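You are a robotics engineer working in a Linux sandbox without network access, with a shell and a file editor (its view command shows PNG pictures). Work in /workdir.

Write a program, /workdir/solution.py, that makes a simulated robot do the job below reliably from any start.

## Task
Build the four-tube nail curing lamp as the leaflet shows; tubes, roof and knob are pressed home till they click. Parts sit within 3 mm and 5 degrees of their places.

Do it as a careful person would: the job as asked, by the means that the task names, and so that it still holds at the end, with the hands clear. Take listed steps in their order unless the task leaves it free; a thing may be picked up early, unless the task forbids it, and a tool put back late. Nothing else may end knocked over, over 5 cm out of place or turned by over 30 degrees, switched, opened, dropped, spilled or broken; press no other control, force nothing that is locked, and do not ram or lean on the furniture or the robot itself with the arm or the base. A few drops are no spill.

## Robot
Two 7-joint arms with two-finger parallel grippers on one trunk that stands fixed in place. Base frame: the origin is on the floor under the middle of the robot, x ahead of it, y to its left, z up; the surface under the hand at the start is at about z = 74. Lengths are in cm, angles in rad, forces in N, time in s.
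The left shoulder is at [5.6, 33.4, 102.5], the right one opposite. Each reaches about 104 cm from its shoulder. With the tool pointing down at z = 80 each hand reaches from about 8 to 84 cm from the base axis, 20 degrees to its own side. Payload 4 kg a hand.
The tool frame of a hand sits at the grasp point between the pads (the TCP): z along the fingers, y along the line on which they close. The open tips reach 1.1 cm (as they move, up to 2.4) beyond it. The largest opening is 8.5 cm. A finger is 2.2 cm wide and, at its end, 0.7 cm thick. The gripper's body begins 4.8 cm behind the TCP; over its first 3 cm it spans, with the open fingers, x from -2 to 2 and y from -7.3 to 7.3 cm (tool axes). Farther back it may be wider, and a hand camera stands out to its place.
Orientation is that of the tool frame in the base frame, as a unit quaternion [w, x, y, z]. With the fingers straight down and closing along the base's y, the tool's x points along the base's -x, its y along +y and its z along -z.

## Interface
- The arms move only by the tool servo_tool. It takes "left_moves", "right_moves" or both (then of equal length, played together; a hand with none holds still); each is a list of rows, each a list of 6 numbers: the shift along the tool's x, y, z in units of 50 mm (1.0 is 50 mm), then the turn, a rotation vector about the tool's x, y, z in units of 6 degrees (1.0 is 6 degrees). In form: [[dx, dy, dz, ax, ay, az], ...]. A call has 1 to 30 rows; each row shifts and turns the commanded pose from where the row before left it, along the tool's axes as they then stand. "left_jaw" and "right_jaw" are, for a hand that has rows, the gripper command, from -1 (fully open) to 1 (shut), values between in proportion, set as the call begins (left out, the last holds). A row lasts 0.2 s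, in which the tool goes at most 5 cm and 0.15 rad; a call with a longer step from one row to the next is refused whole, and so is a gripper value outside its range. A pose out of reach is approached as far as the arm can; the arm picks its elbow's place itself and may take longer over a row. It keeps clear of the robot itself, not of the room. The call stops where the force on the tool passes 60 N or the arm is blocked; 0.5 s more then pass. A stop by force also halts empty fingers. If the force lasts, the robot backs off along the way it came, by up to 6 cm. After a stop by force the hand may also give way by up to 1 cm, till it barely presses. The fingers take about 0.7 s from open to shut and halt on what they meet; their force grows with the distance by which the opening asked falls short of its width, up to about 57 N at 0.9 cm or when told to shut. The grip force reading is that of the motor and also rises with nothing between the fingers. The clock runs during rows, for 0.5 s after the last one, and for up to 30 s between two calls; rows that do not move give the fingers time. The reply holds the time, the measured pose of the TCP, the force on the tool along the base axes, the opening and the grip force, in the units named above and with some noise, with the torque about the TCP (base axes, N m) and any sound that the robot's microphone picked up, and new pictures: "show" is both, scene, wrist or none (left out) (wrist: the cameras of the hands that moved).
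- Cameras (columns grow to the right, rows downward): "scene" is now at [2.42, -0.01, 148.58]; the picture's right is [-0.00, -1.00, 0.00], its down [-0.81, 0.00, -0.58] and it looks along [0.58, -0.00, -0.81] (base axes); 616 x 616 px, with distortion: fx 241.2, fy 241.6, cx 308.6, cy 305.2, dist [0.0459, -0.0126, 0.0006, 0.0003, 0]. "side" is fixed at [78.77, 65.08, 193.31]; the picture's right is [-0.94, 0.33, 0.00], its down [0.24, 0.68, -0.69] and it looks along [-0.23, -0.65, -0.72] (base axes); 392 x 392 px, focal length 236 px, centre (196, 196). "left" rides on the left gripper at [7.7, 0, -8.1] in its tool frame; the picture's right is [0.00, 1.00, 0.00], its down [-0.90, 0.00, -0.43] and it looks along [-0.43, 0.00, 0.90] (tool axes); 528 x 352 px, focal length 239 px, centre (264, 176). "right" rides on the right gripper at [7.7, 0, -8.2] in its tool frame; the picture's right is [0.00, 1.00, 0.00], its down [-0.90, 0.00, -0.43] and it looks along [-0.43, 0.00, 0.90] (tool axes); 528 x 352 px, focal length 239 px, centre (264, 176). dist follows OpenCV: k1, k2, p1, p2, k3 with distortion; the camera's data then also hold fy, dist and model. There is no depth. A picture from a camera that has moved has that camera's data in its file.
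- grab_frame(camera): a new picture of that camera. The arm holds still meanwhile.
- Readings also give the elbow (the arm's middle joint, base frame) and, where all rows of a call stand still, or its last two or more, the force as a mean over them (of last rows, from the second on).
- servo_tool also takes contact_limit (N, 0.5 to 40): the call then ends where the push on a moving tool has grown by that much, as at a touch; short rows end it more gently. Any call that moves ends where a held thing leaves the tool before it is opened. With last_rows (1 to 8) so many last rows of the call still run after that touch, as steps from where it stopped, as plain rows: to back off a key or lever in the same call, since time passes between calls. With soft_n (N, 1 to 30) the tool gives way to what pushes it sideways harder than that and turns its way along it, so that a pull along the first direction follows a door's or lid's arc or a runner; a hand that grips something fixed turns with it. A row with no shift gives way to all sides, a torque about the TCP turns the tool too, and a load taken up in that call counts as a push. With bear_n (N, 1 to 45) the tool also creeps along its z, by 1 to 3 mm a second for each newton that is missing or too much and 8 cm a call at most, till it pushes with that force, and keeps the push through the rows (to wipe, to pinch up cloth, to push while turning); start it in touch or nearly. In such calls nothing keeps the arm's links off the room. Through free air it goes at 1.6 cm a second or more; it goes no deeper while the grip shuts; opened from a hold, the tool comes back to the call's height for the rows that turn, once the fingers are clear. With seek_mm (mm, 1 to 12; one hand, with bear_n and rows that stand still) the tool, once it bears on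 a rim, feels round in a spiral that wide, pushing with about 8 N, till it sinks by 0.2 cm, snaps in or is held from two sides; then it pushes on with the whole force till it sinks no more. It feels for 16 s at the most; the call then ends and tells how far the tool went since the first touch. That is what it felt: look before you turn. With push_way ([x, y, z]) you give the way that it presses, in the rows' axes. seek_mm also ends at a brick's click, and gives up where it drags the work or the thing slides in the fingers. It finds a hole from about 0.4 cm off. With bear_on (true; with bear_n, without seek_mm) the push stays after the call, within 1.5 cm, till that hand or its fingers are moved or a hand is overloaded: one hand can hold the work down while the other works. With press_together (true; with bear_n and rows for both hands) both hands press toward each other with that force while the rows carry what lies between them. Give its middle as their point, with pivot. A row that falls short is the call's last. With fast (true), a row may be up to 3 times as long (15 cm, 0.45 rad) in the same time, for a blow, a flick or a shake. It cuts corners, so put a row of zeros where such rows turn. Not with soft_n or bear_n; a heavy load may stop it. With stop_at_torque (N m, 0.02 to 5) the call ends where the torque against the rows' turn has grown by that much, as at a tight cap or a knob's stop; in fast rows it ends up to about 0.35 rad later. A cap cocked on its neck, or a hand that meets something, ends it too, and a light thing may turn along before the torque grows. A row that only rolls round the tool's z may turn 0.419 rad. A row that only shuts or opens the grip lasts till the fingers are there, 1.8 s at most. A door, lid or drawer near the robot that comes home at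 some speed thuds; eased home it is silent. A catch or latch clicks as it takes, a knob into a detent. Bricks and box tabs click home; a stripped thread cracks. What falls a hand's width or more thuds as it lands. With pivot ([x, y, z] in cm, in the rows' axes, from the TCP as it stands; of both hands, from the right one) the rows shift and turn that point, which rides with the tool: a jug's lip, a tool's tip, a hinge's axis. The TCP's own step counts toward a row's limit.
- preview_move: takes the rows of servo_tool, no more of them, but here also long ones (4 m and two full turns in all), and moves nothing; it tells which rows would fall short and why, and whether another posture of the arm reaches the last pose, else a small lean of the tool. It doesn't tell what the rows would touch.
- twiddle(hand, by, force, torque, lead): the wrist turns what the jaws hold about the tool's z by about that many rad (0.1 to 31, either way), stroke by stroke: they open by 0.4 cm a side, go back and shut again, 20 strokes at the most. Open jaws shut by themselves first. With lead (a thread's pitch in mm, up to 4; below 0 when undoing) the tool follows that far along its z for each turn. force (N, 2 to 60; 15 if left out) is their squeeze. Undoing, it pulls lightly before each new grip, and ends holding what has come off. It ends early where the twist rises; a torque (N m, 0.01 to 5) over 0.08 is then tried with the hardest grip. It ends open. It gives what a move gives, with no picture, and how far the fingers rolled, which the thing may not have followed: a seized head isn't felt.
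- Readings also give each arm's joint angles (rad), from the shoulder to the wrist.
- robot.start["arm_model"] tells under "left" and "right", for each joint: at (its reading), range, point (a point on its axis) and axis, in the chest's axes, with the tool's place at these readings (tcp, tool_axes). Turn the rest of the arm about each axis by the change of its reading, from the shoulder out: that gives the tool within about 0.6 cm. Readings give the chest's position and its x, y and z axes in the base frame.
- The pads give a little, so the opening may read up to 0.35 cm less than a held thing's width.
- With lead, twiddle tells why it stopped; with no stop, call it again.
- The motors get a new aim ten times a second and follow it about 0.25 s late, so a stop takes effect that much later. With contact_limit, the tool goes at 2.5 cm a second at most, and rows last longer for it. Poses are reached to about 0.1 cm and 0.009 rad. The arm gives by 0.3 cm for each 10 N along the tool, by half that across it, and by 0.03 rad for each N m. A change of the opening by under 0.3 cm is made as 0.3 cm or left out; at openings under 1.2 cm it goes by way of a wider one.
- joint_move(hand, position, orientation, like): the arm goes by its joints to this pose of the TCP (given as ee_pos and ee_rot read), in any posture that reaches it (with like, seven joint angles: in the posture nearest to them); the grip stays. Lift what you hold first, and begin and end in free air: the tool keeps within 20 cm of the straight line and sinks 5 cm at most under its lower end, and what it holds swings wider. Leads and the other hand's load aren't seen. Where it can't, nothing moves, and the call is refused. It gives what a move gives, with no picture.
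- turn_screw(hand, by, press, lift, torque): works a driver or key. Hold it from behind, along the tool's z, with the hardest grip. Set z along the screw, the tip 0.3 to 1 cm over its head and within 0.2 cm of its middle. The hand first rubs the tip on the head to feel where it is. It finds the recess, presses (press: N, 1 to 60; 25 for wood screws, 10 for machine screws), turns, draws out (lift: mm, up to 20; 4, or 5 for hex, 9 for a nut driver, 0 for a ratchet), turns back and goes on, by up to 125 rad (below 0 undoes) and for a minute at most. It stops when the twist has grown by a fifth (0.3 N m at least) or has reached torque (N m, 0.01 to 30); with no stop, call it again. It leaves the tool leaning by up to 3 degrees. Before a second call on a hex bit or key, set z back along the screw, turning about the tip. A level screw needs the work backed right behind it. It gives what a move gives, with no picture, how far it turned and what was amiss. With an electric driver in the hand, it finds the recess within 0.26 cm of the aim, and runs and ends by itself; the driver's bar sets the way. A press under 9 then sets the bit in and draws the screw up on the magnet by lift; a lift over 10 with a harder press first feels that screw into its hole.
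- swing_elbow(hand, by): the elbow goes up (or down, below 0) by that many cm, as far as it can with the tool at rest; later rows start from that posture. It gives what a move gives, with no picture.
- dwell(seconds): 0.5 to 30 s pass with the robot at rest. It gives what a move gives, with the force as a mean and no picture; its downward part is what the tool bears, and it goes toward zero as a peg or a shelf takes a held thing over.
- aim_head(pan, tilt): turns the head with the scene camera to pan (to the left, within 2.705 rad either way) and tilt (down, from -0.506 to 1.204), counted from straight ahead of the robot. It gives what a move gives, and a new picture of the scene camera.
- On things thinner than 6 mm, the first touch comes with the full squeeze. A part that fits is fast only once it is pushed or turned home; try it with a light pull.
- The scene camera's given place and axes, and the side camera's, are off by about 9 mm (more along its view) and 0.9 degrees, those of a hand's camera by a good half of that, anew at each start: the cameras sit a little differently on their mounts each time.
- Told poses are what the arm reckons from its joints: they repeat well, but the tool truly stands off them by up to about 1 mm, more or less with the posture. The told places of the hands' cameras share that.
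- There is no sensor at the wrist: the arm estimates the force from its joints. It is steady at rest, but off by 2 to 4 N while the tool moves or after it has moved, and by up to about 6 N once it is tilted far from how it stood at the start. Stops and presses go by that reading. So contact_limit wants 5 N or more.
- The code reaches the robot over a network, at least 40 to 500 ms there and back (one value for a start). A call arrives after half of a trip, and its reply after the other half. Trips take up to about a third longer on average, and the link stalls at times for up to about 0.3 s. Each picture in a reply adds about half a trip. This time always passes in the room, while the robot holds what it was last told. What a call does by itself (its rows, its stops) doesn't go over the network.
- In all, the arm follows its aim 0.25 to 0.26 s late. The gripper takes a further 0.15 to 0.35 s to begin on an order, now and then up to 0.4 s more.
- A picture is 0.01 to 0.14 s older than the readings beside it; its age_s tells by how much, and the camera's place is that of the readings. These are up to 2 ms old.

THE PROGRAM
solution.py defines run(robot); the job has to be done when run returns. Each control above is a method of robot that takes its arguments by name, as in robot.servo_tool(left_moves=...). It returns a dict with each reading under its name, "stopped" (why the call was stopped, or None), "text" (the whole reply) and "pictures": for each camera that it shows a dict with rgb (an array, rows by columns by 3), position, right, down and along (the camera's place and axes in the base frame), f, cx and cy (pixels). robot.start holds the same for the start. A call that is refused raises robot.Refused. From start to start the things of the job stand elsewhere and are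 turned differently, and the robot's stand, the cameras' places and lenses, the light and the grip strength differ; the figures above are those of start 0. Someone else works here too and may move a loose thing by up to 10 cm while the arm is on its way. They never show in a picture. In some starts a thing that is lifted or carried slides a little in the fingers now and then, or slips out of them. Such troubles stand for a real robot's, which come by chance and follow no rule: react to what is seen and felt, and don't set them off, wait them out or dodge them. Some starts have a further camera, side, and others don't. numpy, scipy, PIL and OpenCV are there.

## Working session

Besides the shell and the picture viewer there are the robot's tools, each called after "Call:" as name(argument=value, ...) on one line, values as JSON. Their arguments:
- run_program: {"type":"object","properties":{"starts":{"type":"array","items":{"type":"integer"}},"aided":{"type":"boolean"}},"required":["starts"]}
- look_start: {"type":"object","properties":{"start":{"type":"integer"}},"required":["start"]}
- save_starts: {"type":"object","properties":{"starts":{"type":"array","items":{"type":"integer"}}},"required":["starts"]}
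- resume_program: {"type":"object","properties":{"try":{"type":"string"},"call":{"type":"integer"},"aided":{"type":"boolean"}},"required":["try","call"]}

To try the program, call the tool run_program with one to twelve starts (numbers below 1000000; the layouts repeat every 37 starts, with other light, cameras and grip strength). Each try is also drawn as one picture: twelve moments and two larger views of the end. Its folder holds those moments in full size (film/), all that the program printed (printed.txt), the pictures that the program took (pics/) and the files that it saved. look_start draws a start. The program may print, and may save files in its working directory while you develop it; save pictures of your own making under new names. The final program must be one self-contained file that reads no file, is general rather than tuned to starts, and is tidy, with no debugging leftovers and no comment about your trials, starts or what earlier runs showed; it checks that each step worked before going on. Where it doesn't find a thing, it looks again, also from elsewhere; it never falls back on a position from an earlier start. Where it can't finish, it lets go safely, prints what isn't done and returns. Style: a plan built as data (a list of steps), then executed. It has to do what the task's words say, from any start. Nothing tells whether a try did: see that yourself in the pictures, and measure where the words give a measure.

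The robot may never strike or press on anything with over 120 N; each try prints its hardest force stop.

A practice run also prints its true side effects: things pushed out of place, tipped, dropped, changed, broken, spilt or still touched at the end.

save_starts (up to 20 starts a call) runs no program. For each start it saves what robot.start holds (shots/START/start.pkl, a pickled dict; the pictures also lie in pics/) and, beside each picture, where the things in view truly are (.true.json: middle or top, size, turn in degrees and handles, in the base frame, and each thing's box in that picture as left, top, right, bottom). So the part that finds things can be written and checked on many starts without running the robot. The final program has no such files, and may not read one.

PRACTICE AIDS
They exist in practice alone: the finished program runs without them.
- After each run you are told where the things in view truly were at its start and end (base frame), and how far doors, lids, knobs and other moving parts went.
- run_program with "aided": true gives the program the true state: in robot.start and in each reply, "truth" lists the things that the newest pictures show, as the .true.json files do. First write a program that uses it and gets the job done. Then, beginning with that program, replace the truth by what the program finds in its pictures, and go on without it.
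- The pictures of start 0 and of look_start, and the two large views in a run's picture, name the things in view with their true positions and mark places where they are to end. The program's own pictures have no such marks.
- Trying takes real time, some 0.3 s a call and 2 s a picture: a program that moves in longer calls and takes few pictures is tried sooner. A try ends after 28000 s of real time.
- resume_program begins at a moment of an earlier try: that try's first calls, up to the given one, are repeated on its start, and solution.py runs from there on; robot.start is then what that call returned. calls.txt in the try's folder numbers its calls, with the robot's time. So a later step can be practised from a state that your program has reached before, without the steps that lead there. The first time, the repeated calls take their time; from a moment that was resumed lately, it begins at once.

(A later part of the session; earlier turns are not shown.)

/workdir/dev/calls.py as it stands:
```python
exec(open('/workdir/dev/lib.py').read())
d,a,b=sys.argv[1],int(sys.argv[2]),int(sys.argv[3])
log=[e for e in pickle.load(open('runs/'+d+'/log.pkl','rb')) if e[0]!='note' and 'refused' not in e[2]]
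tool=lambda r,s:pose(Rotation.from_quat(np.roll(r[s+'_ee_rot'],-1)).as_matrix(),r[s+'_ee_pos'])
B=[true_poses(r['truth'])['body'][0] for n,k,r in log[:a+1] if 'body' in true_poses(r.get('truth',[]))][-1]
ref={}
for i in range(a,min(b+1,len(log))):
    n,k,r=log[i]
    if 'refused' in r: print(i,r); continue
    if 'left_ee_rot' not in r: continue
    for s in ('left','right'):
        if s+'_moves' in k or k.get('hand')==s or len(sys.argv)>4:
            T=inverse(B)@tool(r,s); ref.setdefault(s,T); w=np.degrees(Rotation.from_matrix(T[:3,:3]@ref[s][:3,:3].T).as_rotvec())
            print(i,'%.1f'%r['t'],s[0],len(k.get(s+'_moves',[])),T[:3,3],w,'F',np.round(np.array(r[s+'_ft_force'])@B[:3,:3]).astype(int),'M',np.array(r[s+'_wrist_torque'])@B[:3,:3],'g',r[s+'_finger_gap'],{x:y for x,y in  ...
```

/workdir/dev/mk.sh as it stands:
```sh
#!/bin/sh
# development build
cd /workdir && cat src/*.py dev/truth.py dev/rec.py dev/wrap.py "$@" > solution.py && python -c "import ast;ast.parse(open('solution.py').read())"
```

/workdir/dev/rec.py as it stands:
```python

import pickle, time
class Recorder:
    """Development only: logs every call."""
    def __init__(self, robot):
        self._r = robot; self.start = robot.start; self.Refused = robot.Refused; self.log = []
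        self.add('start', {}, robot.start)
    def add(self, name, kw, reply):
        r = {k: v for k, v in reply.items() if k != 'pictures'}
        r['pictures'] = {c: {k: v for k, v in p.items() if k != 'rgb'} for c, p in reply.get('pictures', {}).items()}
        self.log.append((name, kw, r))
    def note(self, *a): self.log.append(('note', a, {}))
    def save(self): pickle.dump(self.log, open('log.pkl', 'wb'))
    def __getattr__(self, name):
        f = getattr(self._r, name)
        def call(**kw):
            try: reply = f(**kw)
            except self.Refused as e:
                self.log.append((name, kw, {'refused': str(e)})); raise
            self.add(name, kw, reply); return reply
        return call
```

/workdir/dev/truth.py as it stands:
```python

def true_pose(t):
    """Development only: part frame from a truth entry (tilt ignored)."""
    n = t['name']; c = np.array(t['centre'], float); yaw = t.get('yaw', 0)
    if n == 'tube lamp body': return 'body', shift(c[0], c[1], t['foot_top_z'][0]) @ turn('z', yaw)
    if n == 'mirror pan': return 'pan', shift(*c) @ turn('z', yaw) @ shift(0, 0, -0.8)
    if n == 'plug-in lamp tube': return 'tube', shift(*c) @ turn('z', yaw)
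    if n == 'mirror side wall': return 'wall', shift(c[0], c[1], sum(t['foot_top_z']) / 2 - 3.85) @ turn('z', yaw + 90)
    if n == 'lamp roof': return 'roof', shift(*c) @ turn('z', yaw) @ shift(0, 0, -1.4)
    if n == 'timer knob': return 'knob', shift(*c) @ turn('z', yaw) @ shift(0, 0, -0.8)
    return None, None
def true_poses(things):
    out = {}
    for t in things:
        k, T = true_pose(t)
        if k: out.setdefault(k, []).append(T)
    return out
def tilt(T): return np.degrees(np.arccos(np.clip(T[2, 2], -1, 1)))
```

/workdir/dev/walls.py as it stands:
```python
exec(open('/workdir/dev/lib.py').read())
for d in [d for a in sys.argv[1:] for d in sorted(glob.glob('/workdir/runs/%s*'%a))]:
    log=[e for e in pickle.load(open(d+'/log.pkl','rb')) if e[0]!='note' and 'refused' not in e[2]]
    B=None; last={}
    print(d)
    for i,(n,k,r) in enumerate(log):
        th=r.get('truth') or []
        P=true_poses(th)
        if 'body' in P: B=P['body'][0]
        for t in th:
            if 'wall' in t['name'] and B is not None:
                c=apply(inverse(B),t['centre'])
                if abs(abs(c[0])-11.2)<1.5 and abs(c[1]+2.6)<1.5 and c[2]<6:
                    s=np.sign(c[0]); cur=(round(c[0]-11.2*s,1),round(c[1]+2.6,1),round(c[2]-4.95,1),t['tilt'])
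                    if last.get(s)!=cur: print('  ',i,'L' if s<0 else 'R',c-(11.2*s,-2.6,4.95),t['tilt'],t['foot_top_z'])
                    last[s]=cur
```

View /workdir/runs/035_start186/film.png

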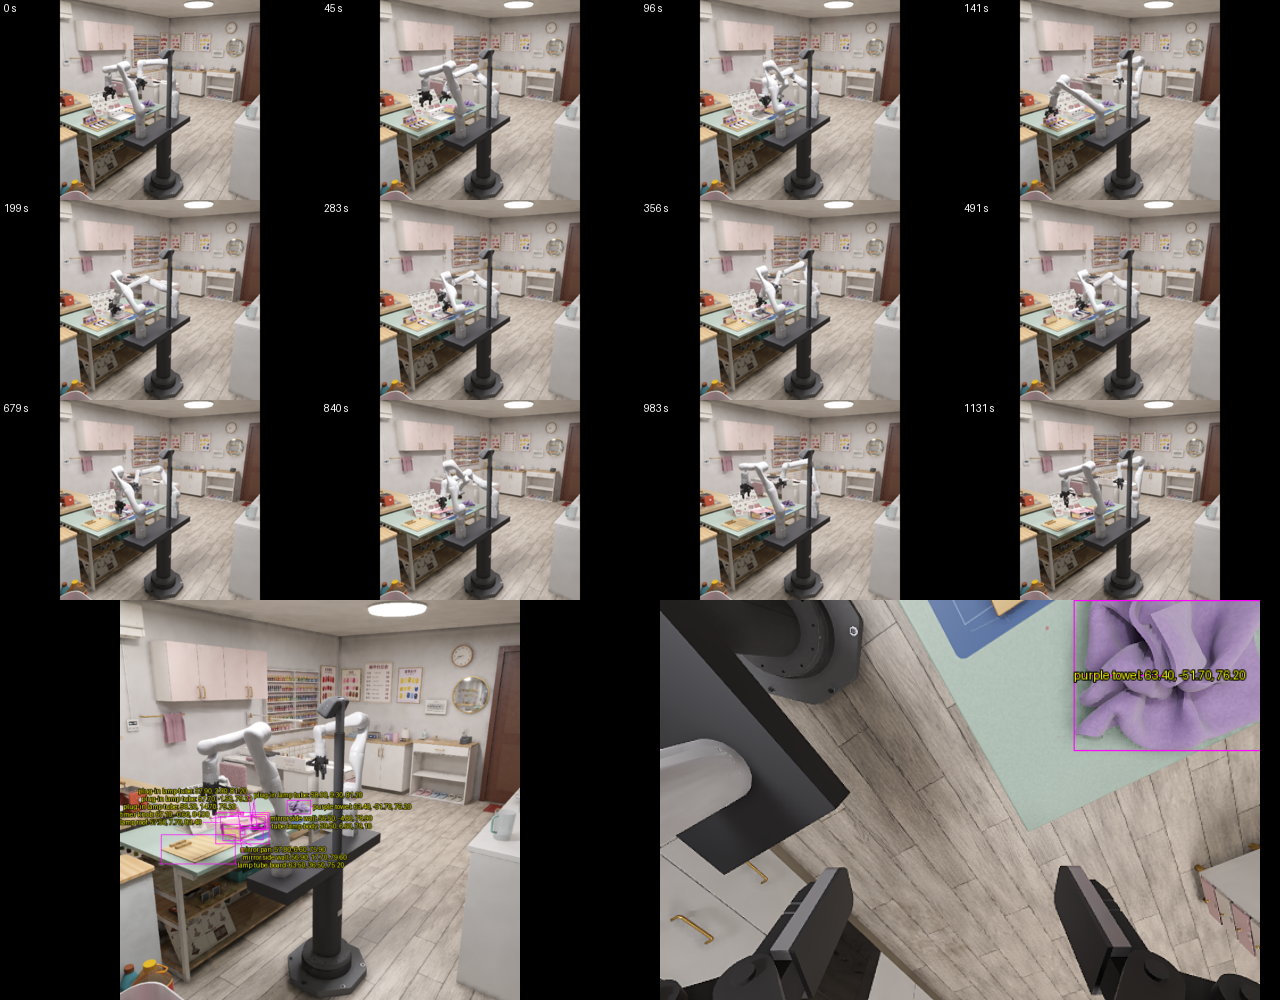

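```bash
cd /workdir; cp solution.py dev/clean_035.py; sed -n '250,400p' runs/035_start186/calls.txt | cut -c1-150 | head -30; ls runs/035_start186/pics | wc -l; sh dev/mk.sh
```

```text
250 525.7 s servo_tool
251 528.0 s servo_tool
252 529.4 s servo_tool
253 531.0 s servo_tool
254 532.6 s servo_tool
255 533.6 s servo_tool
256 537.5 s joint_move
257 538.5 s servo_tool
258 540.5 s servo_tool
259 549.5 s joint_move
260 550.5 s servo_tool
261 551.6 s servo_tool
262 553.9 s servo_tool
263 557.6 s servo_tool
264 558.6 s servo_tool
265 559.8 s servo_tool
266 561.9 s servo_tool
267 563.7 s servo_tool
268 566.4 s servo_tool
269 567.4 s servo_tool
270 569.4 s servo_tool
271 571.2 s servo_tool
272 577.8 s servo_tool
273 579.4 s servo_tool
274 580.6 s servo_tool
275 582.4 s servo_tool
276 583.4 s servo_tool
277 584.5 s servo_tool
278 590.7 s joint_move
279 591.7 s servo_tool
248
```

Call:
run_program(starts=[186], aided=true)

```text
start 186: the program ran to its end; ended at 950 s after 441 calls; force stops 0; side effects: none; picture: runs/036_start186/film.png
truly, at the start (base frame, cm): tube lamp body middle [60.0, 7.0, 79.1], turned -90.0 degrees; mirror pan middle [50.8, -22.5, 76.3], turned 79.0 degrees; mirror side wall middle [71.0, 41.0, 78.6], turned -90.0 degrees; mirror side wall middle [76.0, 41.0, 78.6], turned -90.0 degrees; plug-in lamp tube middle [58.7, 47.0, 75.8], turned -90.0 degrees; plug-in lamp tube middle [58.7, 41.5, 75.8], turned -90.0 degrees; plug-in lamp tube middle [58.7, 36.0, 75.8], turned -90.0 degrees; plug-in lamp tube middle [58.7, 30.5, 75.8], turned -90.0 degrees; lamp roof middle [78.0, -28.8, 75.8], turned 4.0 degrees; timer knob middle [73.5, 27.5, 75.6], turned -90.0 degrees; lamp tube board middle [63.5, 36.5, 75.2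], turned -90.0 degrees
truly, at the end (base frame, cm): tube lamp body middle [59.4, 6.6, 79.1], turned -92.0 degrees; mirror pan middle [57.7, 6.7, 75.9], turned -92.0 degrees; mirror side wall middle [57.1, 17.9, 78.9], turned 179.0 degrees; mirror side wall middle [56.4, -4.6, 78.9], turned 178.0 degrees; plug-in lamp tube middle [58.1, 14.7, 79.2], turned -92.0 degrees; plug-in lamp tube middle [57.6, -1.5, 79.2], turned -92.0 degrees; plug-in lamp tube middle [57.9, 9.3, 81.2], turned -92.0 degrees; plug-in lamp tube middle [57.8, 3.9, 81.2], turned -92.0 degrees; lamp roof middle [57.3, 6.7, 83.4], turned 89.0 degrees; timer knob middle [67.0, -0.6, 84.0], turned -105.0 degrees; purple towel middle [63.4, -51.7, 76.2], its own corners [[63.4, -44.2, 74.3], [51.9, -53.8, 74.9], [73.4, -58.3, 74.3], [60.9, -44.5, 79.7]], 29% lying open; lamp tube board middle [63.5, 36.5, 75.2], turned -90.0 degrees
check the left wall: it had tipped
check the left wall under the roof: it had tipped
check the right wall under the roof: it had tipped
check the right wall under the roof: it had tipped
The lamp is built.
```

```bash
cd /workdir; ls runs/035_start186/pics/*.png | sed 's/.*\///' | tr '\n' ' '; echo; sed -n '325,425p' runs/035_start186/calls.txt | awk '{printf "%s:%s%s ", $1,$2,($4=="joint_move"?"J":"")}'; echo; python dev/score.py 036; python dev/walls.py 036;  sed -n '/===== stand in the left/,$p' runs/036_start186/out.txt | grep -v "kept\|slid\|shifted\|recognise" | cut -c1-150
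```

```text
000_left.png 000_right.png 000_scene.png 000_side.png 003_right.png 005_right.png 008_left.png 010_left.png 014_left.png 017_left.png 022_right.png 024_right.png 030_right.png 033_right.png 046_right.png 047_left.png 051_right.png 052_left.png 064_right.png 065_left.png 074_left.png 076_left.png 087_left.png 088_right.png 092_left.png 093_right.png 118_right.png 119_left.png 133_left.png 135_left.png 148_left.png 149_right.png 152_left.png 153_right.png 172_right.png 173_left.png 186_left.png 188_left.png 201_left.png 202_right.png 205_left.png 206_right.png 229_right.png 230_left.png 243_left.png 245_left.png 257_left.png 258_right.png 262_left.png 263_right.png 289_left.png 291_left.png 302_left.png 303_right.png 306_left.png 307_right.png 319_left.png 320_right.png 323_left.png 325_left.png 336_left.png 337_right.png 340_left.png 341_right.png 353_left.png 354_right.png 357_left.png 359_left.png 363_left.png 366_left.png 374_left.png 376_left.png 384_left.png 386_left.png 394_left.png 396_left.png 402_right.png 404_right.png 414_right.png 415_left.png 418_right.png 419_left.png 471_left.png 474_left.png 484_left.png 485_right.png 488_left.png 489_right.png 501_left.png 503_right.png 505_right.png 507_left.png 509_left.png 512_left.png 514_right.png 516_right.png 518_left.png 521_left.png 524_left.png 526_right.png 528_right.png 530_left.png 532_left.png 535_left.png 537_right.png 539_right.png 541_left.png 544_left.png 547_left.png 549_right.png 551_right.png 553_left.png 555_left.png 558_left.png 560_right.png 562_right.png 564_left.png 566_left.png 570_left.png 572_right.png 574_right.png 576_left.png 578_left.png 581_left.png 
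325:696.5 326:698.3 327:699.2 328:700.2 329:703.0 330:704.0 331:707.3 332:710.0 333:711.8 334:718.3 335:720.1 336:722.1 337:723.1 338:725.6 339:726.7 340:729.8 341:732.2 342:733.9 343:740.5 344:742.3 345:744.3 346:745.3 347:746.3 348:748.8 349:749.8 350:752.7 351:757.2J 352:758.2 353:759.2 354:760.1 355:761.8 356:762.8 357:765.2 358:766.7 359:768.3 360:769.9 361:774.1J 362:775.2 363:778.8J 364:780.7 365:786.2J 366:787.2 367:788.3 368:791.0 369:792.2 370:793.1 371:794.3 372:796.0 373:797.8 374:799.2 375:800.4 376:802.2 377:803.6 378:805.0 379:806.8 380:808.1 381:809.5 382:811.3 383:812.5 384:814.1 385:815.8 386:817.0 387:818.4 388:820.2 389:821.6 390:822.8 391:824.6 392:826.0 393:827.5 394:829.2 395:830.4 396:831.8 397:833.6 398:834.9 399:836.5 400:838.3 401:840.1 402:842.3 403:844.5 404:846.7 405:848.8 406:851.0 407:853.4 408:855.3 409:856.3 410:858.5 411:859.5 412:862.1 413:864.3 414:865.5 415:869.5J 416:874.6J 417:878.5J 418:880.9J 419:882.0 420:883.7 421:884.7 422:886.5 423:887.5 424:889.6 425:891.4 
036_start186 949s body moved 0.7/2 | p0.04 t0.06 t0.07 t0.07 t0.07 w0.09 w0.10 r0.03 k0.12 lean 0,0 | offers 4 pokes 3 clicks 28,28,28,36,20
      324 698.0 TROUBLE it had tipped 
      405 872.9 TROUBLE it had tipped 
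      421 909.4 TROUBLE it had tipped 
      431 933.1 TROUBLE it had tipped 
      stop 388 stopped in row 3 (left hand): it sank and bears again, or is held from two sides; the commanded pose is now th
/workdir/runs/036_start186
   266 L [-0.06  0.00  0.85] 0 [75.9, 83.6]
   267 L [ 0.04  0.00  0.05] 0 [75.1, 82.8]
   298 L [-0.26 -0.00 -0.05] 6 [75.1, 82.8]
   298 R [ 0.05 -0.20  0.65] 0 [75.7, 83.5]
   299 R [ 0.05 -0.20  0.05] 0 [75.1, 82.8]
   301 R [-0.05 -0.21 -0.05] 0 [75.1, 82.8]
   321 L [ 0.24  0.01 -0.05] 4 [75.1, 82.8]
   321 R [-0.25 -0.21 -0.05] 6 [75.1, 82.8]
   355 L [ 0.24  0.01 -0.05] 6 [75.1, 82.8]
   355 R [-0.35 -0.21 -0.05] 6 [75.1, 82.8]
   388 L [ 0.29 -0.08 -0.05] 6 [75.1, 82.8]
   388 R [-0.30 -0.02 -0.05] 6 [75.1, 82.8]
   402 L [-0.01 -0.09  0.05] 1 [75.1, 82.8]
   403 L [ 0.09 -0.09  0.05] 1 [75.1, 82.8]
   404 L [-0.01 -0.09 -0.05] 0 [75.1, 82.8]
   418 R [-0.00 -0.01  0.05] 0 [75.1, 82.8]
   419 R [ 0.10 -0.01  0.05] 0 [75.1, 82.8]
   420 R [-0.30 -0.02 -0.05] 6 [75.1, 82.8]
   428 R [-0.10 -0.01  0.05] 2 [75.1, 82.8]
   429 R [-0.00 -0.01  0.05] 2 [75.1, 82.8]
   430 R [ 0.10 -0.01 -0.05] 0 [75.1, 82.8]
243 504.4 ===== stand in the left wall 
249 525.5 part wall [ 71.01  40.99  74.77] h-0.1 t0.0 ERR [ 0.01 -0.01 -0.03] -0.1 tilt 0.0/0
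260 552.9   relate body sup 0.84 n363 ERR [ 0.01 -0.05 -0.04] -0.3
260 552.9   relate wall sup 0.81 n204 [ 0.00  0.08  0.04][ 0.02 -0.01 -0.03] ERR [-0.01 -0.09  0.06] 0.5 tilt 0.1/0
264 561.4   relate body sup 0.76 n314 ERR [ 0.03 -0.07 -0.04] -0.3
264 561.4   relate wall sup 0.78 n199 [-0.00  0.08  0.05][-0.00  0.00 -0.04] ERR [ 0.00 -0.07 -0.01] -0.2 tilt 0.1/0
267 567.8 poke [ 0.00  0.00  0.00] [ 0.03 -0.07  0.04] [-0.01  0.50  1.60] STOP the force on the tool cha False 
268 569.0 stood [ 0.02 -0.09  0.07] [-0.04 -2.60  1.80] 
276 586.0   relate body sup 0.72 n384 ERR [ 0.05 -0.05 -0.05] -0.3
276 586.0   relate wall sup 0.79 n276 [ 0.01  0.09  0.03][-0.04 -0.04 -0.01] ERR [-0.02 -0.05 -0.00] -0.4 tilt 0.4/0
276 586.0 inspect wall sup 0.79 n276 [-0.01 -0.06  0.04][ 0.08  0.43 -0.04] ERR [-0.02 -0.05 -0.00] -0.4 tilt 0.4/0
276 586.0 ===== stand in the right wall 
281 597.5 part wall [ 76.01  41.02  74.76] h-0.1 t0.0 ERR [ 0.01  0.02 -0.04] -0.1 tilt 0.0/0
292 619.9   relate body sup 0.84 n401 ERR [-0.01 -0.09 -0.03] -0.3
292 619.9   relate wall sup 0.83 n230 [ 0.01  0.06 -0.06][-0.02 -0.00  0.02] ERR [-0.01  0.08  0.03] -0.3 tilt 0.3/0
296 628.6   relate body sup 0.75 n358 ERR [ 0.03 -0.14 -0.05] -0.3
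296 628.6   relate wall sup 0.75 n204 [-0.01 -0.02  0.00][-0.12 -0.03  0.12] ERR [ 0.03 -0.01  0.01] -0.2 tilt 0.2/0
299 635.0 poke [ 0.00  0.00  0.00] [ 0.02 -0.01  0.07] [-0.71  0.58  0.80] STOP the force on the tool cha False 
300 636.0 stood [ 0.02 -0.01  0.07] [-0.91  0.58  0.60] 
308 653.1   relate body sup 0.80 n403 ERR [ 0.02 -0.13 -0.04] -0.2
308 653.1   relate wall sup 0.82 n291 [-0.01  0.05  0.04][ 0.10  0.10 -0.09] ERR [ 0.10  0.06  0.10] -0.4 tilt 0.5/0
308 653.1 inspect wall sup 0.82 n291 [ 0.04  0.02  0.15][ 0.36 -0.37 -0.20] ERR [ 0.10  0.06  0.10] -0.4 tilt 0.5/0
308 653.1 ===== check the right wall 
313 670.2 lean 0.0 0.98 
314 673.3 ===== check the left wall 
319 682.2 lean -7.0 0.57 
324 698.0 TROUBLE it had tipped 
329 705.4 lean 2.0 0.64 
330 708.4 ===== press on the roof 
336 719.0 part roof [ 77.86 -28.84  74.29] h4.7 t2.0 ERR [-0.14 -0.03 -0.11] 0.7 tilt 2.0/2
347 743.8   relate body sup 0.67 n183 ERR [ 0.39 -0.12 -0.04] -0.3
347 743.8   relate roof sup 0.81 n230 [ 0.01 -0.00  0.01][ 0.04 -0.04  0.01] ERR [ 0.05 -0.02 -0.06] 0.5 tilt 0.1/0
351 749.1   relate body sup 0.69 n187 ERR [ 0.38 -0.12 -0.03] -0.2
351 749.1   relate roof sup 0.89 n227 [ 0.01  0.00  0.01][ 0.05 -0.04 -0.04] ERR [ 0.06 -0.05 -0.14] 0.4 tilt 0.0/0
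354 754.4 poke [ 0.00 -0.03  0.00] [-0.11  0.04  0.07] [-0.53  1.59  3.40]  False 
355 756.6 press 20 [-0.29  0.10  0.07] [-1.90  2.90 17.50] [-0.50  2.30 -1.70] False 
356 758.8 press 28 [-0.30  0.11  0.06] [-4.20 -1.60 26.50] [-0.60  2.00 -1.70] False 
357 761.0 press 36 [-0.28  0.06 -0.04] [-6.90 -3.20 35.60] [-0.40  1.90 -1.80] True 
362 769.4 ===== press on the timer knob 
371 792.5 part knob [ 73.48  27.51  74.77] h0.0 t0.0 ERR [-0.01 -0.02 -0.03] 90.0 tilt 0.0/0
382 816.9   relate body sup 0.90 n486 ERR [-0.05  0.01 -0.03] -0.1
382 816.9   relate knob sup 0.84 n63 [ 0.01  0.03  0.04][ 0.21 -0.05  0.00] ERR [-0.03  0.08  0.02] 14.6 tilt 2.0/0
386 822.2   relate body sup 0.86 n419 ERR [-0.04  0.01 -0.05] -0.0
386 822.2   relate knob sup 0.81 n65 [ 0.00  0.00  0.00][ 0.02 -0.00  0.00] ERR [ 0.04 -0.01 -0.01] 15.0 tilt 0.2/2
388 831.2 seek [ 0.06 -0.13  0.21] STOP it sank and bears again,  False 
389 833.4 press 20 [ 0.03 -0.15  0.09] [-10.30   5.90  17.70] [ 3.30  2.70  2.70] True 
394 840.9 ===== check the left wall under the roof 
400 856.5 lean 5.0 0.78 
405 872.9 TROUBLE it had tipped 
410 880.6 lean 0.5 0.81 
411 884.0 ===== check the right wall under the roof 
416 893.0 lean -6.0 0.84 
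421 909.4 TROUBLE it had tipped 
426 917.0 lean -5.5 0.87 
431 933.1 TROUBLE it had tipped 
436 940.1 lean 0.0 0.87 
437 943.1 ===== [] 
```

```bash
cd /workdir; python - <<'E'
import cv2,numpy as np
d='runs/035_start186/pics/'
names=['357_left','359_left','363_left','366_left','374_left','376_left','384_left','386_left','394_left','396_left','414_right','415_left']
ims=[cv2.imread(d+n+'.png') for n in names]
for im,n in zip(ims,names): cv2.putText(im,n,(3,14),0,.5,(255,0,0),1)
cv2.imwrite('pics/m.png',np.concatenate([np.concatenate(ims[i:i+3],1) for i in range(0,12,3)],0))
names=['418_right','419_left','484_left','485_right','501_left','512_left']
ims=[cv2.imread(d+n+'.png') for n in names]
for im,n in zip(ims,names): cv2.putText(im,n,(3,14),0,.5,(255,0,0),1)
cv2.imwrite('pics/m2.png',np.concatenate([np.concatenate(ims[i:i+3],1) for i in range(0,6,3)],0))
E
```

```text
(no output)
```

View /workdir/pics/m.png

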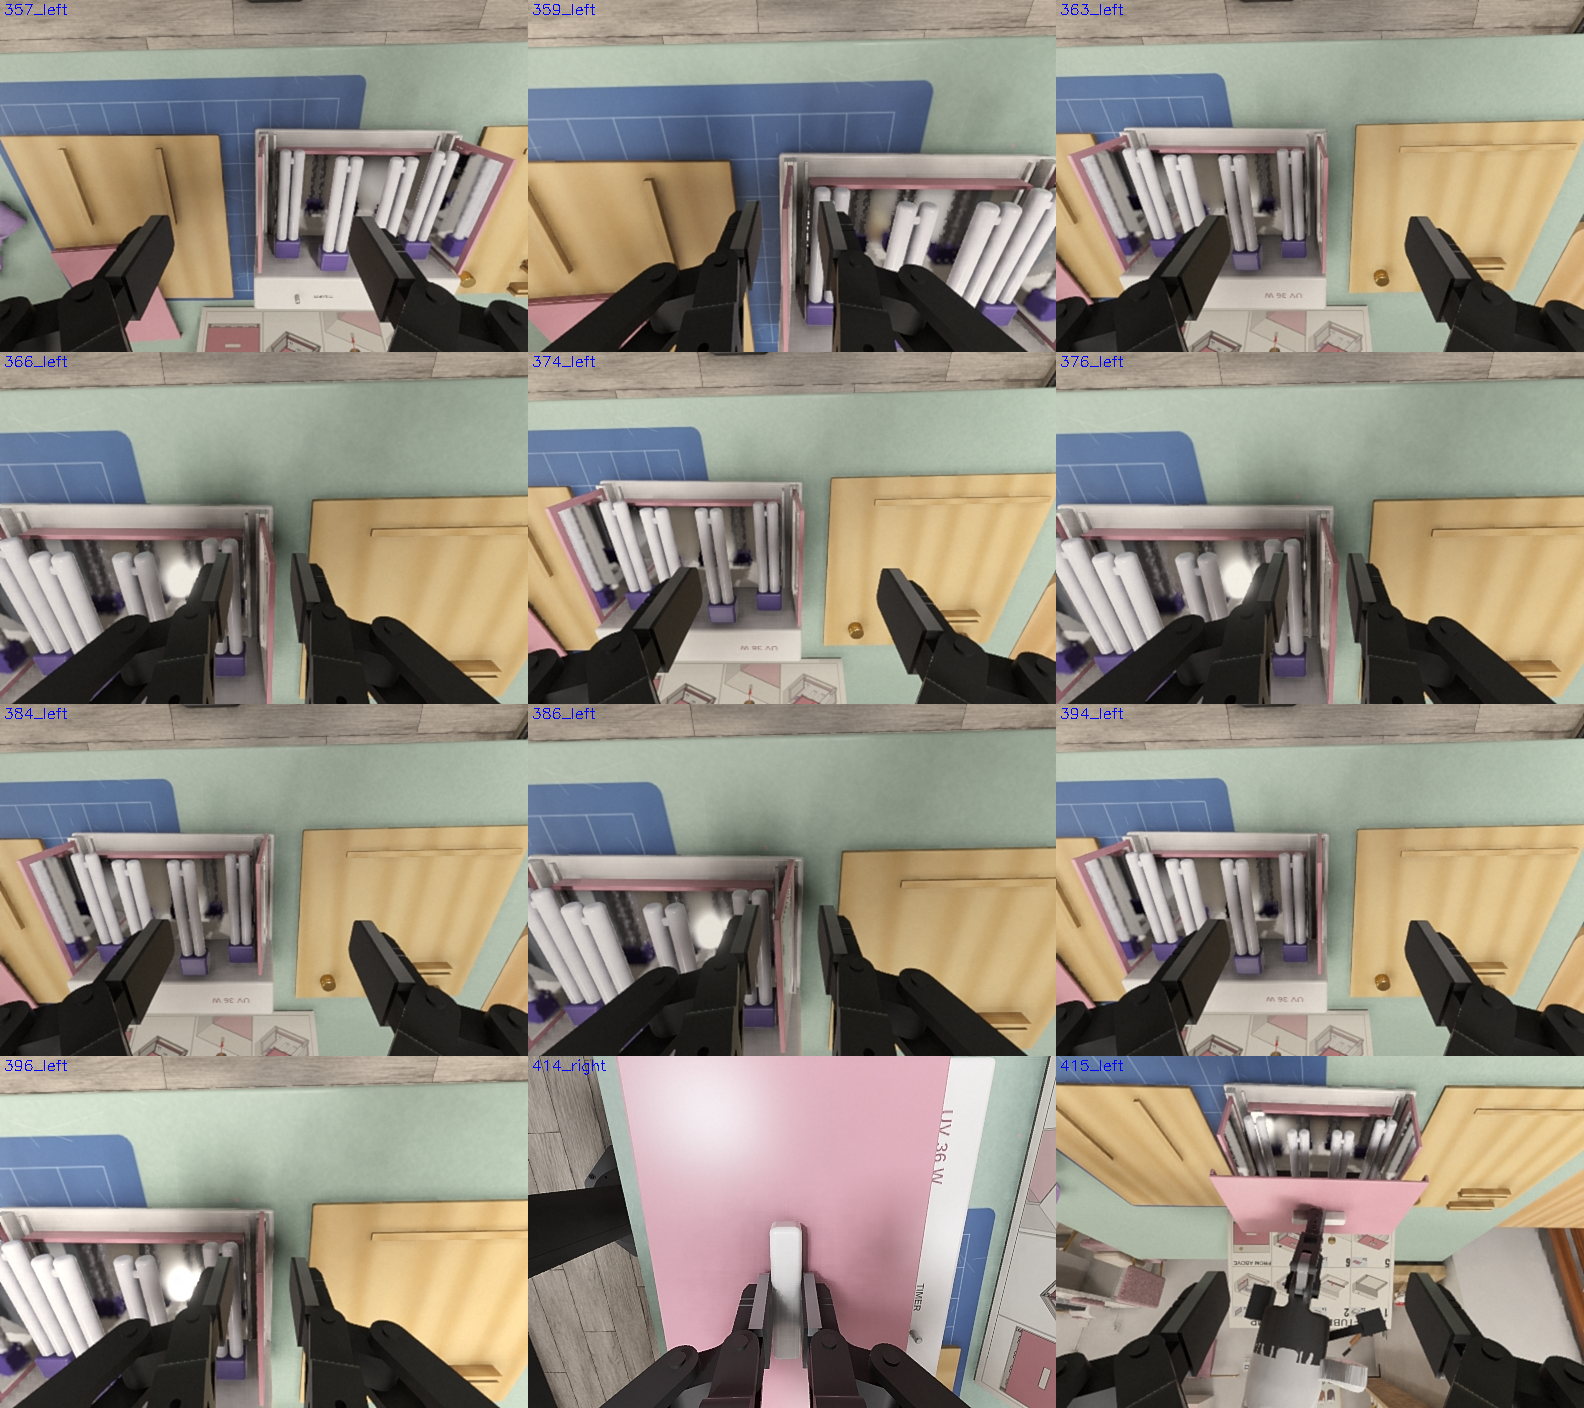

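View /workdir/pics/m2.png

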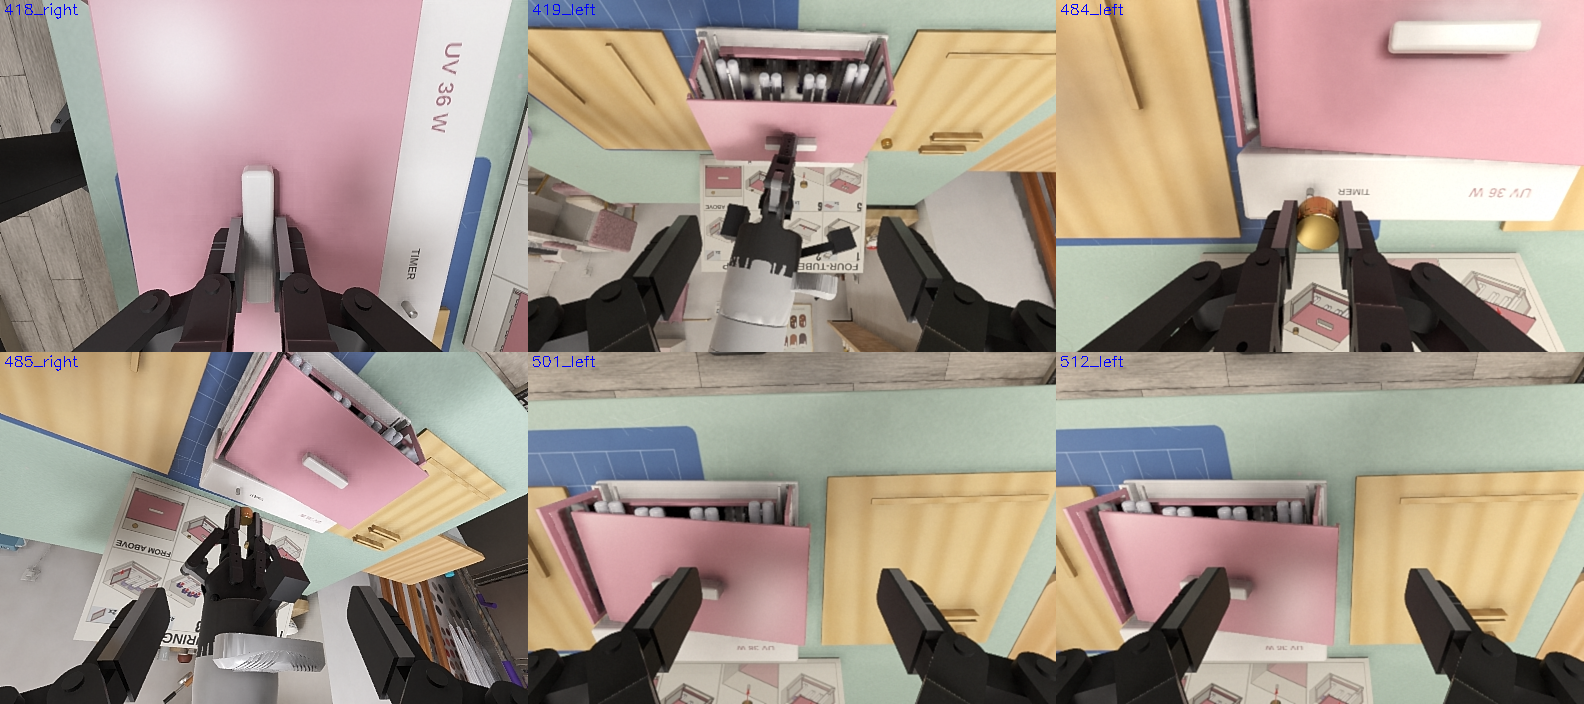

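```bash
cd /workdir; python dev/calls.py 036_start186 265 276 | cut -c1-170; python dev/calls.py 036_start186 297 305 | cut -c1-170;  python dev/calls.py 036_start186 318 330 | cut -c1-170; python dev/calls.py 036_start186 399 432 | cut -c1-170; sed -n '/===== check the right wall $/,$p' runs/036_start186/out.txt | grep "kept body\|shifted body" | cut -c1-90
```

```text
265 563.5 l 2 [-11.23  -2.63  10.67] [ 0.00  0.00  0.00] F [-1 -1 -1] M [ 0.00 -0.16  0.01] g 0.4   
266 565.3 l 5 [-11.22  -2.63   9.84] [ 0.00  0.00  0.00] F [ 0  1  0] M [-0.21  0.16 -0.02] g 0.4   
267 567.8 l 7 [-11.15  -2.61   9.02] [ 0.11  0.00 -0.00] F [ 0  0  2] M [-0.27  0.16  0.02] g 0.4 {'contact_limit': 6} stopped in row 7 (left hand): the force on the tool
268 569.0 l 2 [-11.16  -2.59   9.05] [-0.23 -0.00  0.00] F [ 0 -3  2] M [-0.19  0.15  0.04] g 0.4   
269 571.0 l 6 [-11.16  -2.49   8.99] [ 0.23 -0.23  0.00] F [ 0 -1  0] M [ 0.13 -0.04  0.00] g 0.48   
270 572.7 l 5 [-11.21  -2.52  10.34] [ 0.23 -0.23  0.00] F [ 1  1  0] M [-0.24  0.20 -0.06] g 0.48   
271 579.3 l 29 [-11.17  -2.51  12.33] [ 0.23 -0.23  0.00] F [-1  0  0] M [-0.17  0.03 -0.05] g 0.48   
272 580.9 l 4 [-11.14  -2.51  17.73] [ 0.35 -0.23 -0.00] F [-1  0  0] M [-0.05 -0.05 -0.05] g 0.48   
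273 582.1 l 2 [-11.22  -2.99  20.53] [ 0.35 -0.23 -0.00] F [ 0  1  0] M [-0.14  0.02 -0.14] g 0.48   
274 583.9 l 1 [-11.20  -2.99  20.52] [ 0.23 -0.23  0.00] F [ 0  1  0] M [-0.13  0.02 -0.14] g 8.53   
275 584.9 l 1 [-11.20  -2.98  20.52] [ 0.23 -0.23  0.00] F [ 0  0  0] M [-0.13 -0.00 -0.13] g 8.53   
276 586.0 r 1 [ 4.83 -8.91 27.99] [ 0.00  0.00  0.00] F [-2  4  1] M [-0.18  0.16  0.23] g 8.53   
297 630.8 l 2 [11.23 -3.25 10.74] [ 0.00  0.00  0.00] F [ 1 -1 -1] M [ 0.12  0.27  0.11] g 0.4   
298 632.5 l 5 [11.25 -3.21  9.86] [-0.00  0.11  0.01] F [-1 -1 -1] M [ 0.05  0.04  0.10] g 0.4   
299 635.0 l 7 [11.21 -3.23  9.19] [-0.11 -0.00 -0.00] F [-1  1  1] M [-0.34  0.04  0.08] g 0.4 {'contact_limit': 6} stopped in row 7 (left hand): the force on the tool ch
300 636.0 l 1 [11.21 -3.23  9.19] [-0.11 -0.00 -0.00] F [-1  1  1] M [-0.33  0.03  0.06] g 0.4   
301 638.0 l 6 [11.21 -3.22  9.18] [-0.23 -0.00 -0.00] F [-1  1  0] M [-0.28  0.03  0.08] g 0.56   
302 639.8 l 5 [11.27 -3.20 10.52] [-0.23 -0.01  0.11] F [ 0  1 -1] M [-0.18  0.09 -0.06] g 0.56   
303 646.4 l 29 [11.16 -3.22 12.57] [-0.23 -0.00 -0.00] F [-1  0 -1] M [-0.15  0.12 -0.16] g 0.56   
304 648.0 l 4 [11.25 -3.23 17.91] [-0.23 -0.00 -0.00] F [ 0 -1 -2] M [ 0.16  0.00 -0.09] g 0.56   
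305 649.1 l 2 [11.21 -3.68 20.64] [-0.23 -0.00 -0.00] F [ 1  0 -1] M [-0.02  0.17 -0.06] g 0.56   
318 681.2 l 6 [-10.74 -10.43  12.50] [ 0.00  0.00  0.00] F [ 0  0  0] M [-0.11  0.16  0.19] g 2.96   
319 682.2 l 1 [-10.74 -10.41  12.54] [ 0.00  0.00  0.00] F [ 0  0  0] M [-0.11  0.17  0.19] g 2.96   
320 685.4 l 7 [-10.79 -10.42   8.97] [ 0.00  0.00  0.00] F [-2 -1  0] M [ 0.11 -0.08  0.13] g 2.96 {'contact_limit': 6}  
321 687.8 l 6 [-10.79 -10.43   8.96] [-0.00  0.11 -0.00] F [-2 -1 -1] M [ 0.10 -0.06  0.14] g 0.52   
322 689.6 l 5 [-10.77 -10.40  10.28] [ 0.00  0.00  0.11] F [-2  1 -1] M [-0.14 -0.09 -0.12] g 0.56   
323 696.2 l 29 [-10.75 -10.43  12.34] [ 0.00  0.00  0.00] F [-1  0  1] M [-0.14 -0.01 -0.02] g 0.56   
324 698.0 l 5 [-10.82 -10.43  21.02] [ 0.23 -0.11 -0.00] F [-1  0  0] M [-0.12  0.06 -0.05] g 0.56   
325 700.0 l 1 [-10.79 -10.42  20.98] [ 0.23 -0.11 -0.00] F [-1  1  0] M [-0.15  0.06 -0.04] g 8.53   
326 701.0 l 1 [-10.79 -10.42  20.98] [ 0.23 -0.11 -0.00] F [ 0  0  0] M [-0.14  0.08 -0.05] g 8.53   
327 701.9 l 1 [-10.79 -10.42  20.98] [ 0.23 -0.11 -0.00] F [-1  0  0] M [-0.13  0.06 -0.05] g 8.53   
328 704.5 l 6 [-10.81 -10.39  12.51] [ 0.12 -0.11  0.00] F [ 0  1  2] M [-0.30  0.03  0.03] g 3.04   
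329 705.4 l 1 [-10.81 -10.37  12.54] [ 0.12 -0.11  0.00] F [ 0  1  2] M [-0.29  0.04  0.03] g 3.04   
330 708.4 l 5 [-10.83 -10.36  21.11] [ 0.23 -0.11  0.11] F [ 0  0  0] M [-0.09  0.10 -0.04] g 3.04   
399 855.5 r 6 [-11.00 -10.46  12.43] [ 0.00  0.00  0.00] F [ 0  2  0] M [-0.17  0.06  0.23] g 2.96   
400 856.5 r 1 [-11.03 -10.48  12.46] [ 0.00  0.00  0.00] F [-1  2  0] M [-0.20  0.04  0.25] g 2.96   
401 860.2 r 7 [-11.03 -10.45   8.98] [ 0.00  0.00  0.00] F [-2  1 -1] M [ 0.17 -0.07  0.22] g 2.96 {'contact_limit': 6}  
402 862.8 r 6 [-11.02 -10.45   8.99] [ 0.00  0.00  0.00] F [-2  1 -1] M [ 0.18 -0.05  0.18] g 0.52   
403 864.5 r 5 [-10.99 -10.47  10.36] [-0.00  0.11  0.00] F [-1  1 -2] M [-0.01 -0.06  0.09] g 0.52   
404 871.2 r 29 [-10.99 -10.51  12.32] [ 0.00  0.00  0.00] F [-1  1 -1] M [-0.03 -0.18  0.02] g 0.52   
405 872.9 r 5 [-11.05 -10.51  21.01] [-0.11 -0.00 -0.00] F [-1  1 -2] M [ 0.11 -0.01  0.11] g 0.52   
406 874.9 r 1 [-11.01 -10.47  21.06] [-0.35  0.45  0.00] F [-1  1 -2] M [ 0.02 -0.01  0.06] g 8.53   
407 875.9 r 1 [-11.09 -10.53  21.05] [-0.35  0.45  0.00] F [-1  2 -2] M [-0.02 -0.24 -0.04] g 8.53   
408 876.9 r 1 [-11.08 -10.52  21.04] [-0.35  0.45  0.00] F [-1  2 -1] M [-0.03 -0.21 -0.03] g 8.53   
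409 879.6 r 6 [-11.05 -10.46  12.54] [-0.35  0.34  0.00] F [-1  2  1] M [-0.00 -0.19  0.13] g 3.0   
410 880.6 r 1 [-11.08 -10.48  12.58] [-0.35  0.34  0.00] F [-1  2  1] M [-0.00 -0.19  0.13] g 3.0   
411 884.0 r 5 [-11.09 -10.52  21.00] [-0.35  0.34  0.11] F [-2  1  0] M [-0.08 -0.12  0.19] g 3.0   
412 885.6 r 1 [-11.08 -10.50  21.01] [-0.35  0.34  0.00] F [-2  1  1] M [-0.09 -0.11  0.18] g 8.53   
413 888.8 r 0 [ 11.32 -10.31  20.97] [-0.12  0.46 -0.46] F [-3  1  0] M [-0.13 -0.00  0.04] g 8.53   
414 889.8 r 1 [ 11.29 -10.29  20.95] [-0.12  0.34 -0.46] F [-3  1  0] M [-0.09  0.03  0.07] g 8.53   
415 892.0 r 6 [ 11.23 -10.34  12.49] [-0.12  0.34 -0.46] F [-2  1 -1] M [-0.01 -0.19  0.22] g 3.04   
416 893.0 r 1 [ 11.24 -10.33  12.53] [-0.12  0.34 -0.46] F [-2  1 -1] M [-0.01 -0.22  0.22] g 3.04   
417 896.6 r 7 [ 11.24 -10.35   9.00] [-0.23  0.22 -0.46] F [-3  1  0] M [ 0.18 -0.18  0.26] g 3.04 {'contact_limit': 6}  
418 899.2 r 6 [ 11.27 -10.34   9.00] [-0.24  0.34 -0.46] F [-3  1  0] M [ 0.19 -0.16  0.27] g 0.48   
419 901.0 r 5 [ 11.28 -10.32  10.33] [-0.24  0.34 -0.46] F [-2  1 -1] M [ 0.04 -0.05  0.06] g 0.48   
420 907.6 r 29 [ 11.25 -10.34  12.36] [-0.24  0.34 -0.46] F [-2  1 -1] M [-0.02  0.10  0.05] g 0.48   
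421 909.4 r 5 [ 11.26 -10.31  21.07] [-0.12  0.34 -0.46] F [-2  2  0] M [-0.09 -0.14  0.02] g 0.48   
422 911.8 r 1 [ 11.24 -10.32  21.04] [-0.24  0.34 -0.34] F [-2  2  0] M [-0.07 -0.15  0.03] g 8.48   
423 912.8 r 1 [ 11.24 -10.32  21.04] [-0.24  0.34 -0.34] F [-2  2  0] M [-0.08 -0.16  0.02] g 8.48   
424 913.8 r 1 [ 11.24 -10.32  21.04] [-0.24  0.34 -0.34] F [-2  2  0] M [-0.08 -0.14  0.02] g 8.48   
425 916.1 r 6 [ 11.27 -10.41  12.55] [-0.35  0.22 -0.46] F [-2  2  1] M [-0.14 -0.12  0.29] g 3.0   
426 917.0 r 1 [ 11.26 -10.41  12.58] [-0.35  0.22 -0.46] F [-2  2  1] M [-0.13 -0.11  0.26] g 3.0   
427 920.5 r 7 [ 11.20 -10.40   9.04] [-0.35  0.22 -0.46] F [ 0  2  0] M [-0.04 -0.03  0.22] g 3.0 {'contact_limit': 6}  
428 922.9 r 6 [ 11.21 -10.39   9.06] [-0.35  0.22 -0.46] F [ 0  2  0] M [-0.07 -0.03  0.22] g 0.64   
429 924.7 r 5 [ 11.24 -10.34  10.40] [-0.35  0.22 -0.46] F [ 0  1  0] M [-0.17  0.09  0.04] g 0.64   
430 931.3 r 29 [ 11.22 -10.37  12.41] [-0.35  0.22 -0.46] F [-2  2 -1] M [-0.17 -0.12 -0.04] g 0.64   
431 933.1 r 5 [ 11.19 -10.41  21.14] [-0.35  0.34 -0.46] F [-2  0  0] M [ 0.09 -0.27 -0.10] g 0.64   
432 934.9 r 1 [ 11.19 -10.40  21.10] [-0.35  0.22 -0.46] F [-2  0  0] M [ 0.07 -0.28 -0.10] g 8.48   
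311 666.7   kept body sup 0.70 n200 ERR [ 0.03 -0.10 -0.04] -0.2
311 666.7   shifted body sup 0.72 n201 ERR [ 0.04 -0.07 -0.04] -0.4
313 670.2   kept body sup 0.75 n328 ERR [ 0.04 -0.08 -0.05] -0.3
313 670.2   shifted body sup 0.75 n328 ERR [ 0.05 -0.07 -0.05] -0.4
317 678.6   kept body sup 0.63 n200 ERR [ 0.02 -0.10 -0.05] -0.3
317 678.6   shifted body sup 0.71 n196 ERR [ 0.49 -0.11 -0.04] -0.4
319 682.2   kept body sup 0.69 n323 ERR [ 0.50 -0.12 -0.05] -0.4
319 682.2   shifted body sup 0.70 n324 ERR [ 0.49 -0.13 -0.05] -0.3
327 701.9   kept body sup 0.68 n200 ERR [ 0.45 -0.10 -0.04] -0.4
327 701.9   shifted body sup 0.70 n199 ERR [ 0.11 -0.07 -0.05] -0.5
329 705.4   kept body sup 0.71 n327 ERR [ 0.42 -0.09 -0.06] -0.4
329 705.4   shifted body sup 0.71 n325 ERR [ 0.42 -0.09 -0.06] -0.2
347 743.8   kept body sup 0.62 n187 ERR [ 0.42 -0.11 -0.04] -0.3
347 743.8   shifted body sup 0.66 n183 ERR [ 0.40 -0.12 -0.03] -0.1
382 816.9   kept body sup 0.68 n478 ERR [ 0.22 -0.02 -0.08] -0.2
382 816.9   shifted body sup 0.85 n488 ERR [-0.03 -0.02 -0.07] -0.0
398 852.9   kept body sup 0.75 n315 ERR [ 0.03  0.09 -0.07] 0.8
398 852.9   shifted body sup 0.81 n319 ERR [ 0.03  0.02 -0.04] 0.4
400 856.5   kept body sup 0.76 n444 ERR [ 0.00  0.03 -0.04] 0.6
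400 856.5   shifted body sup 0.78 n446 ERR [ 0.02  0.02 -0.04] 0.4
408 876.9   kept body sup 0.82 n313 ERR [-0.03  0.03 -0.06] 0.6
408 876.9   shifted body sup 0.82 n314 ERR [-0.04  0.02 -0.06] 0.4
410 880.6   kept body sup 0.78 n439 ERR [-0.03  0.02 -0.06] 0.5
410 880.6   shifted body sup 0.78 n439 ERR [-0.02  0.02 -0.06] 0.4
414 889.8   kept body sup 0.82 n295 ERR [-0.00 -0.03 -0.02] 0.5
414 889.8   shifted body sup 0.83 n295 ERR [ 0.01 -0.04 -0.01] 0.5
416 893.0   kept body sup 0.79 n434 ERR [-0.00 -0.02 -0.01] 0.4
416 893.0   shifted body sup 0.78 n436 ERR [ 0.00 -0.01 -0.01] 0.4
424 913.8   kept body sup 0.84 n296 ERR [-0.05 -0.05 -0.02] 0.5
424 913.8   shifted body sup 0.85 n296 ERR [-0.06 -0.06 -0.02] 0.5
426 917.0   kept body sup 0.79 n435 ERR [-0.04 -0.06 -0.01] 0.5
426 917.0   shifted body sup 0.80 n434 ERR [-0.04 -0.06 -0.01] 0.5
434 936.9   kept body sup 0.85 n292 ERR [-0.03 -0.04 -0.01] 0.5
434 936.9   shifted body sup 0.85 n292 ERR [-0.03 -0.04 -0.01] 0.5
436 940.1   kept body sup 0.82 n432 ERR [-0.03 -0.05 -0.01] 0.5
436 940.1   shifted body sup 0.82 n432 ERR [-0.03 -0.05 -0.01] 0.5
```

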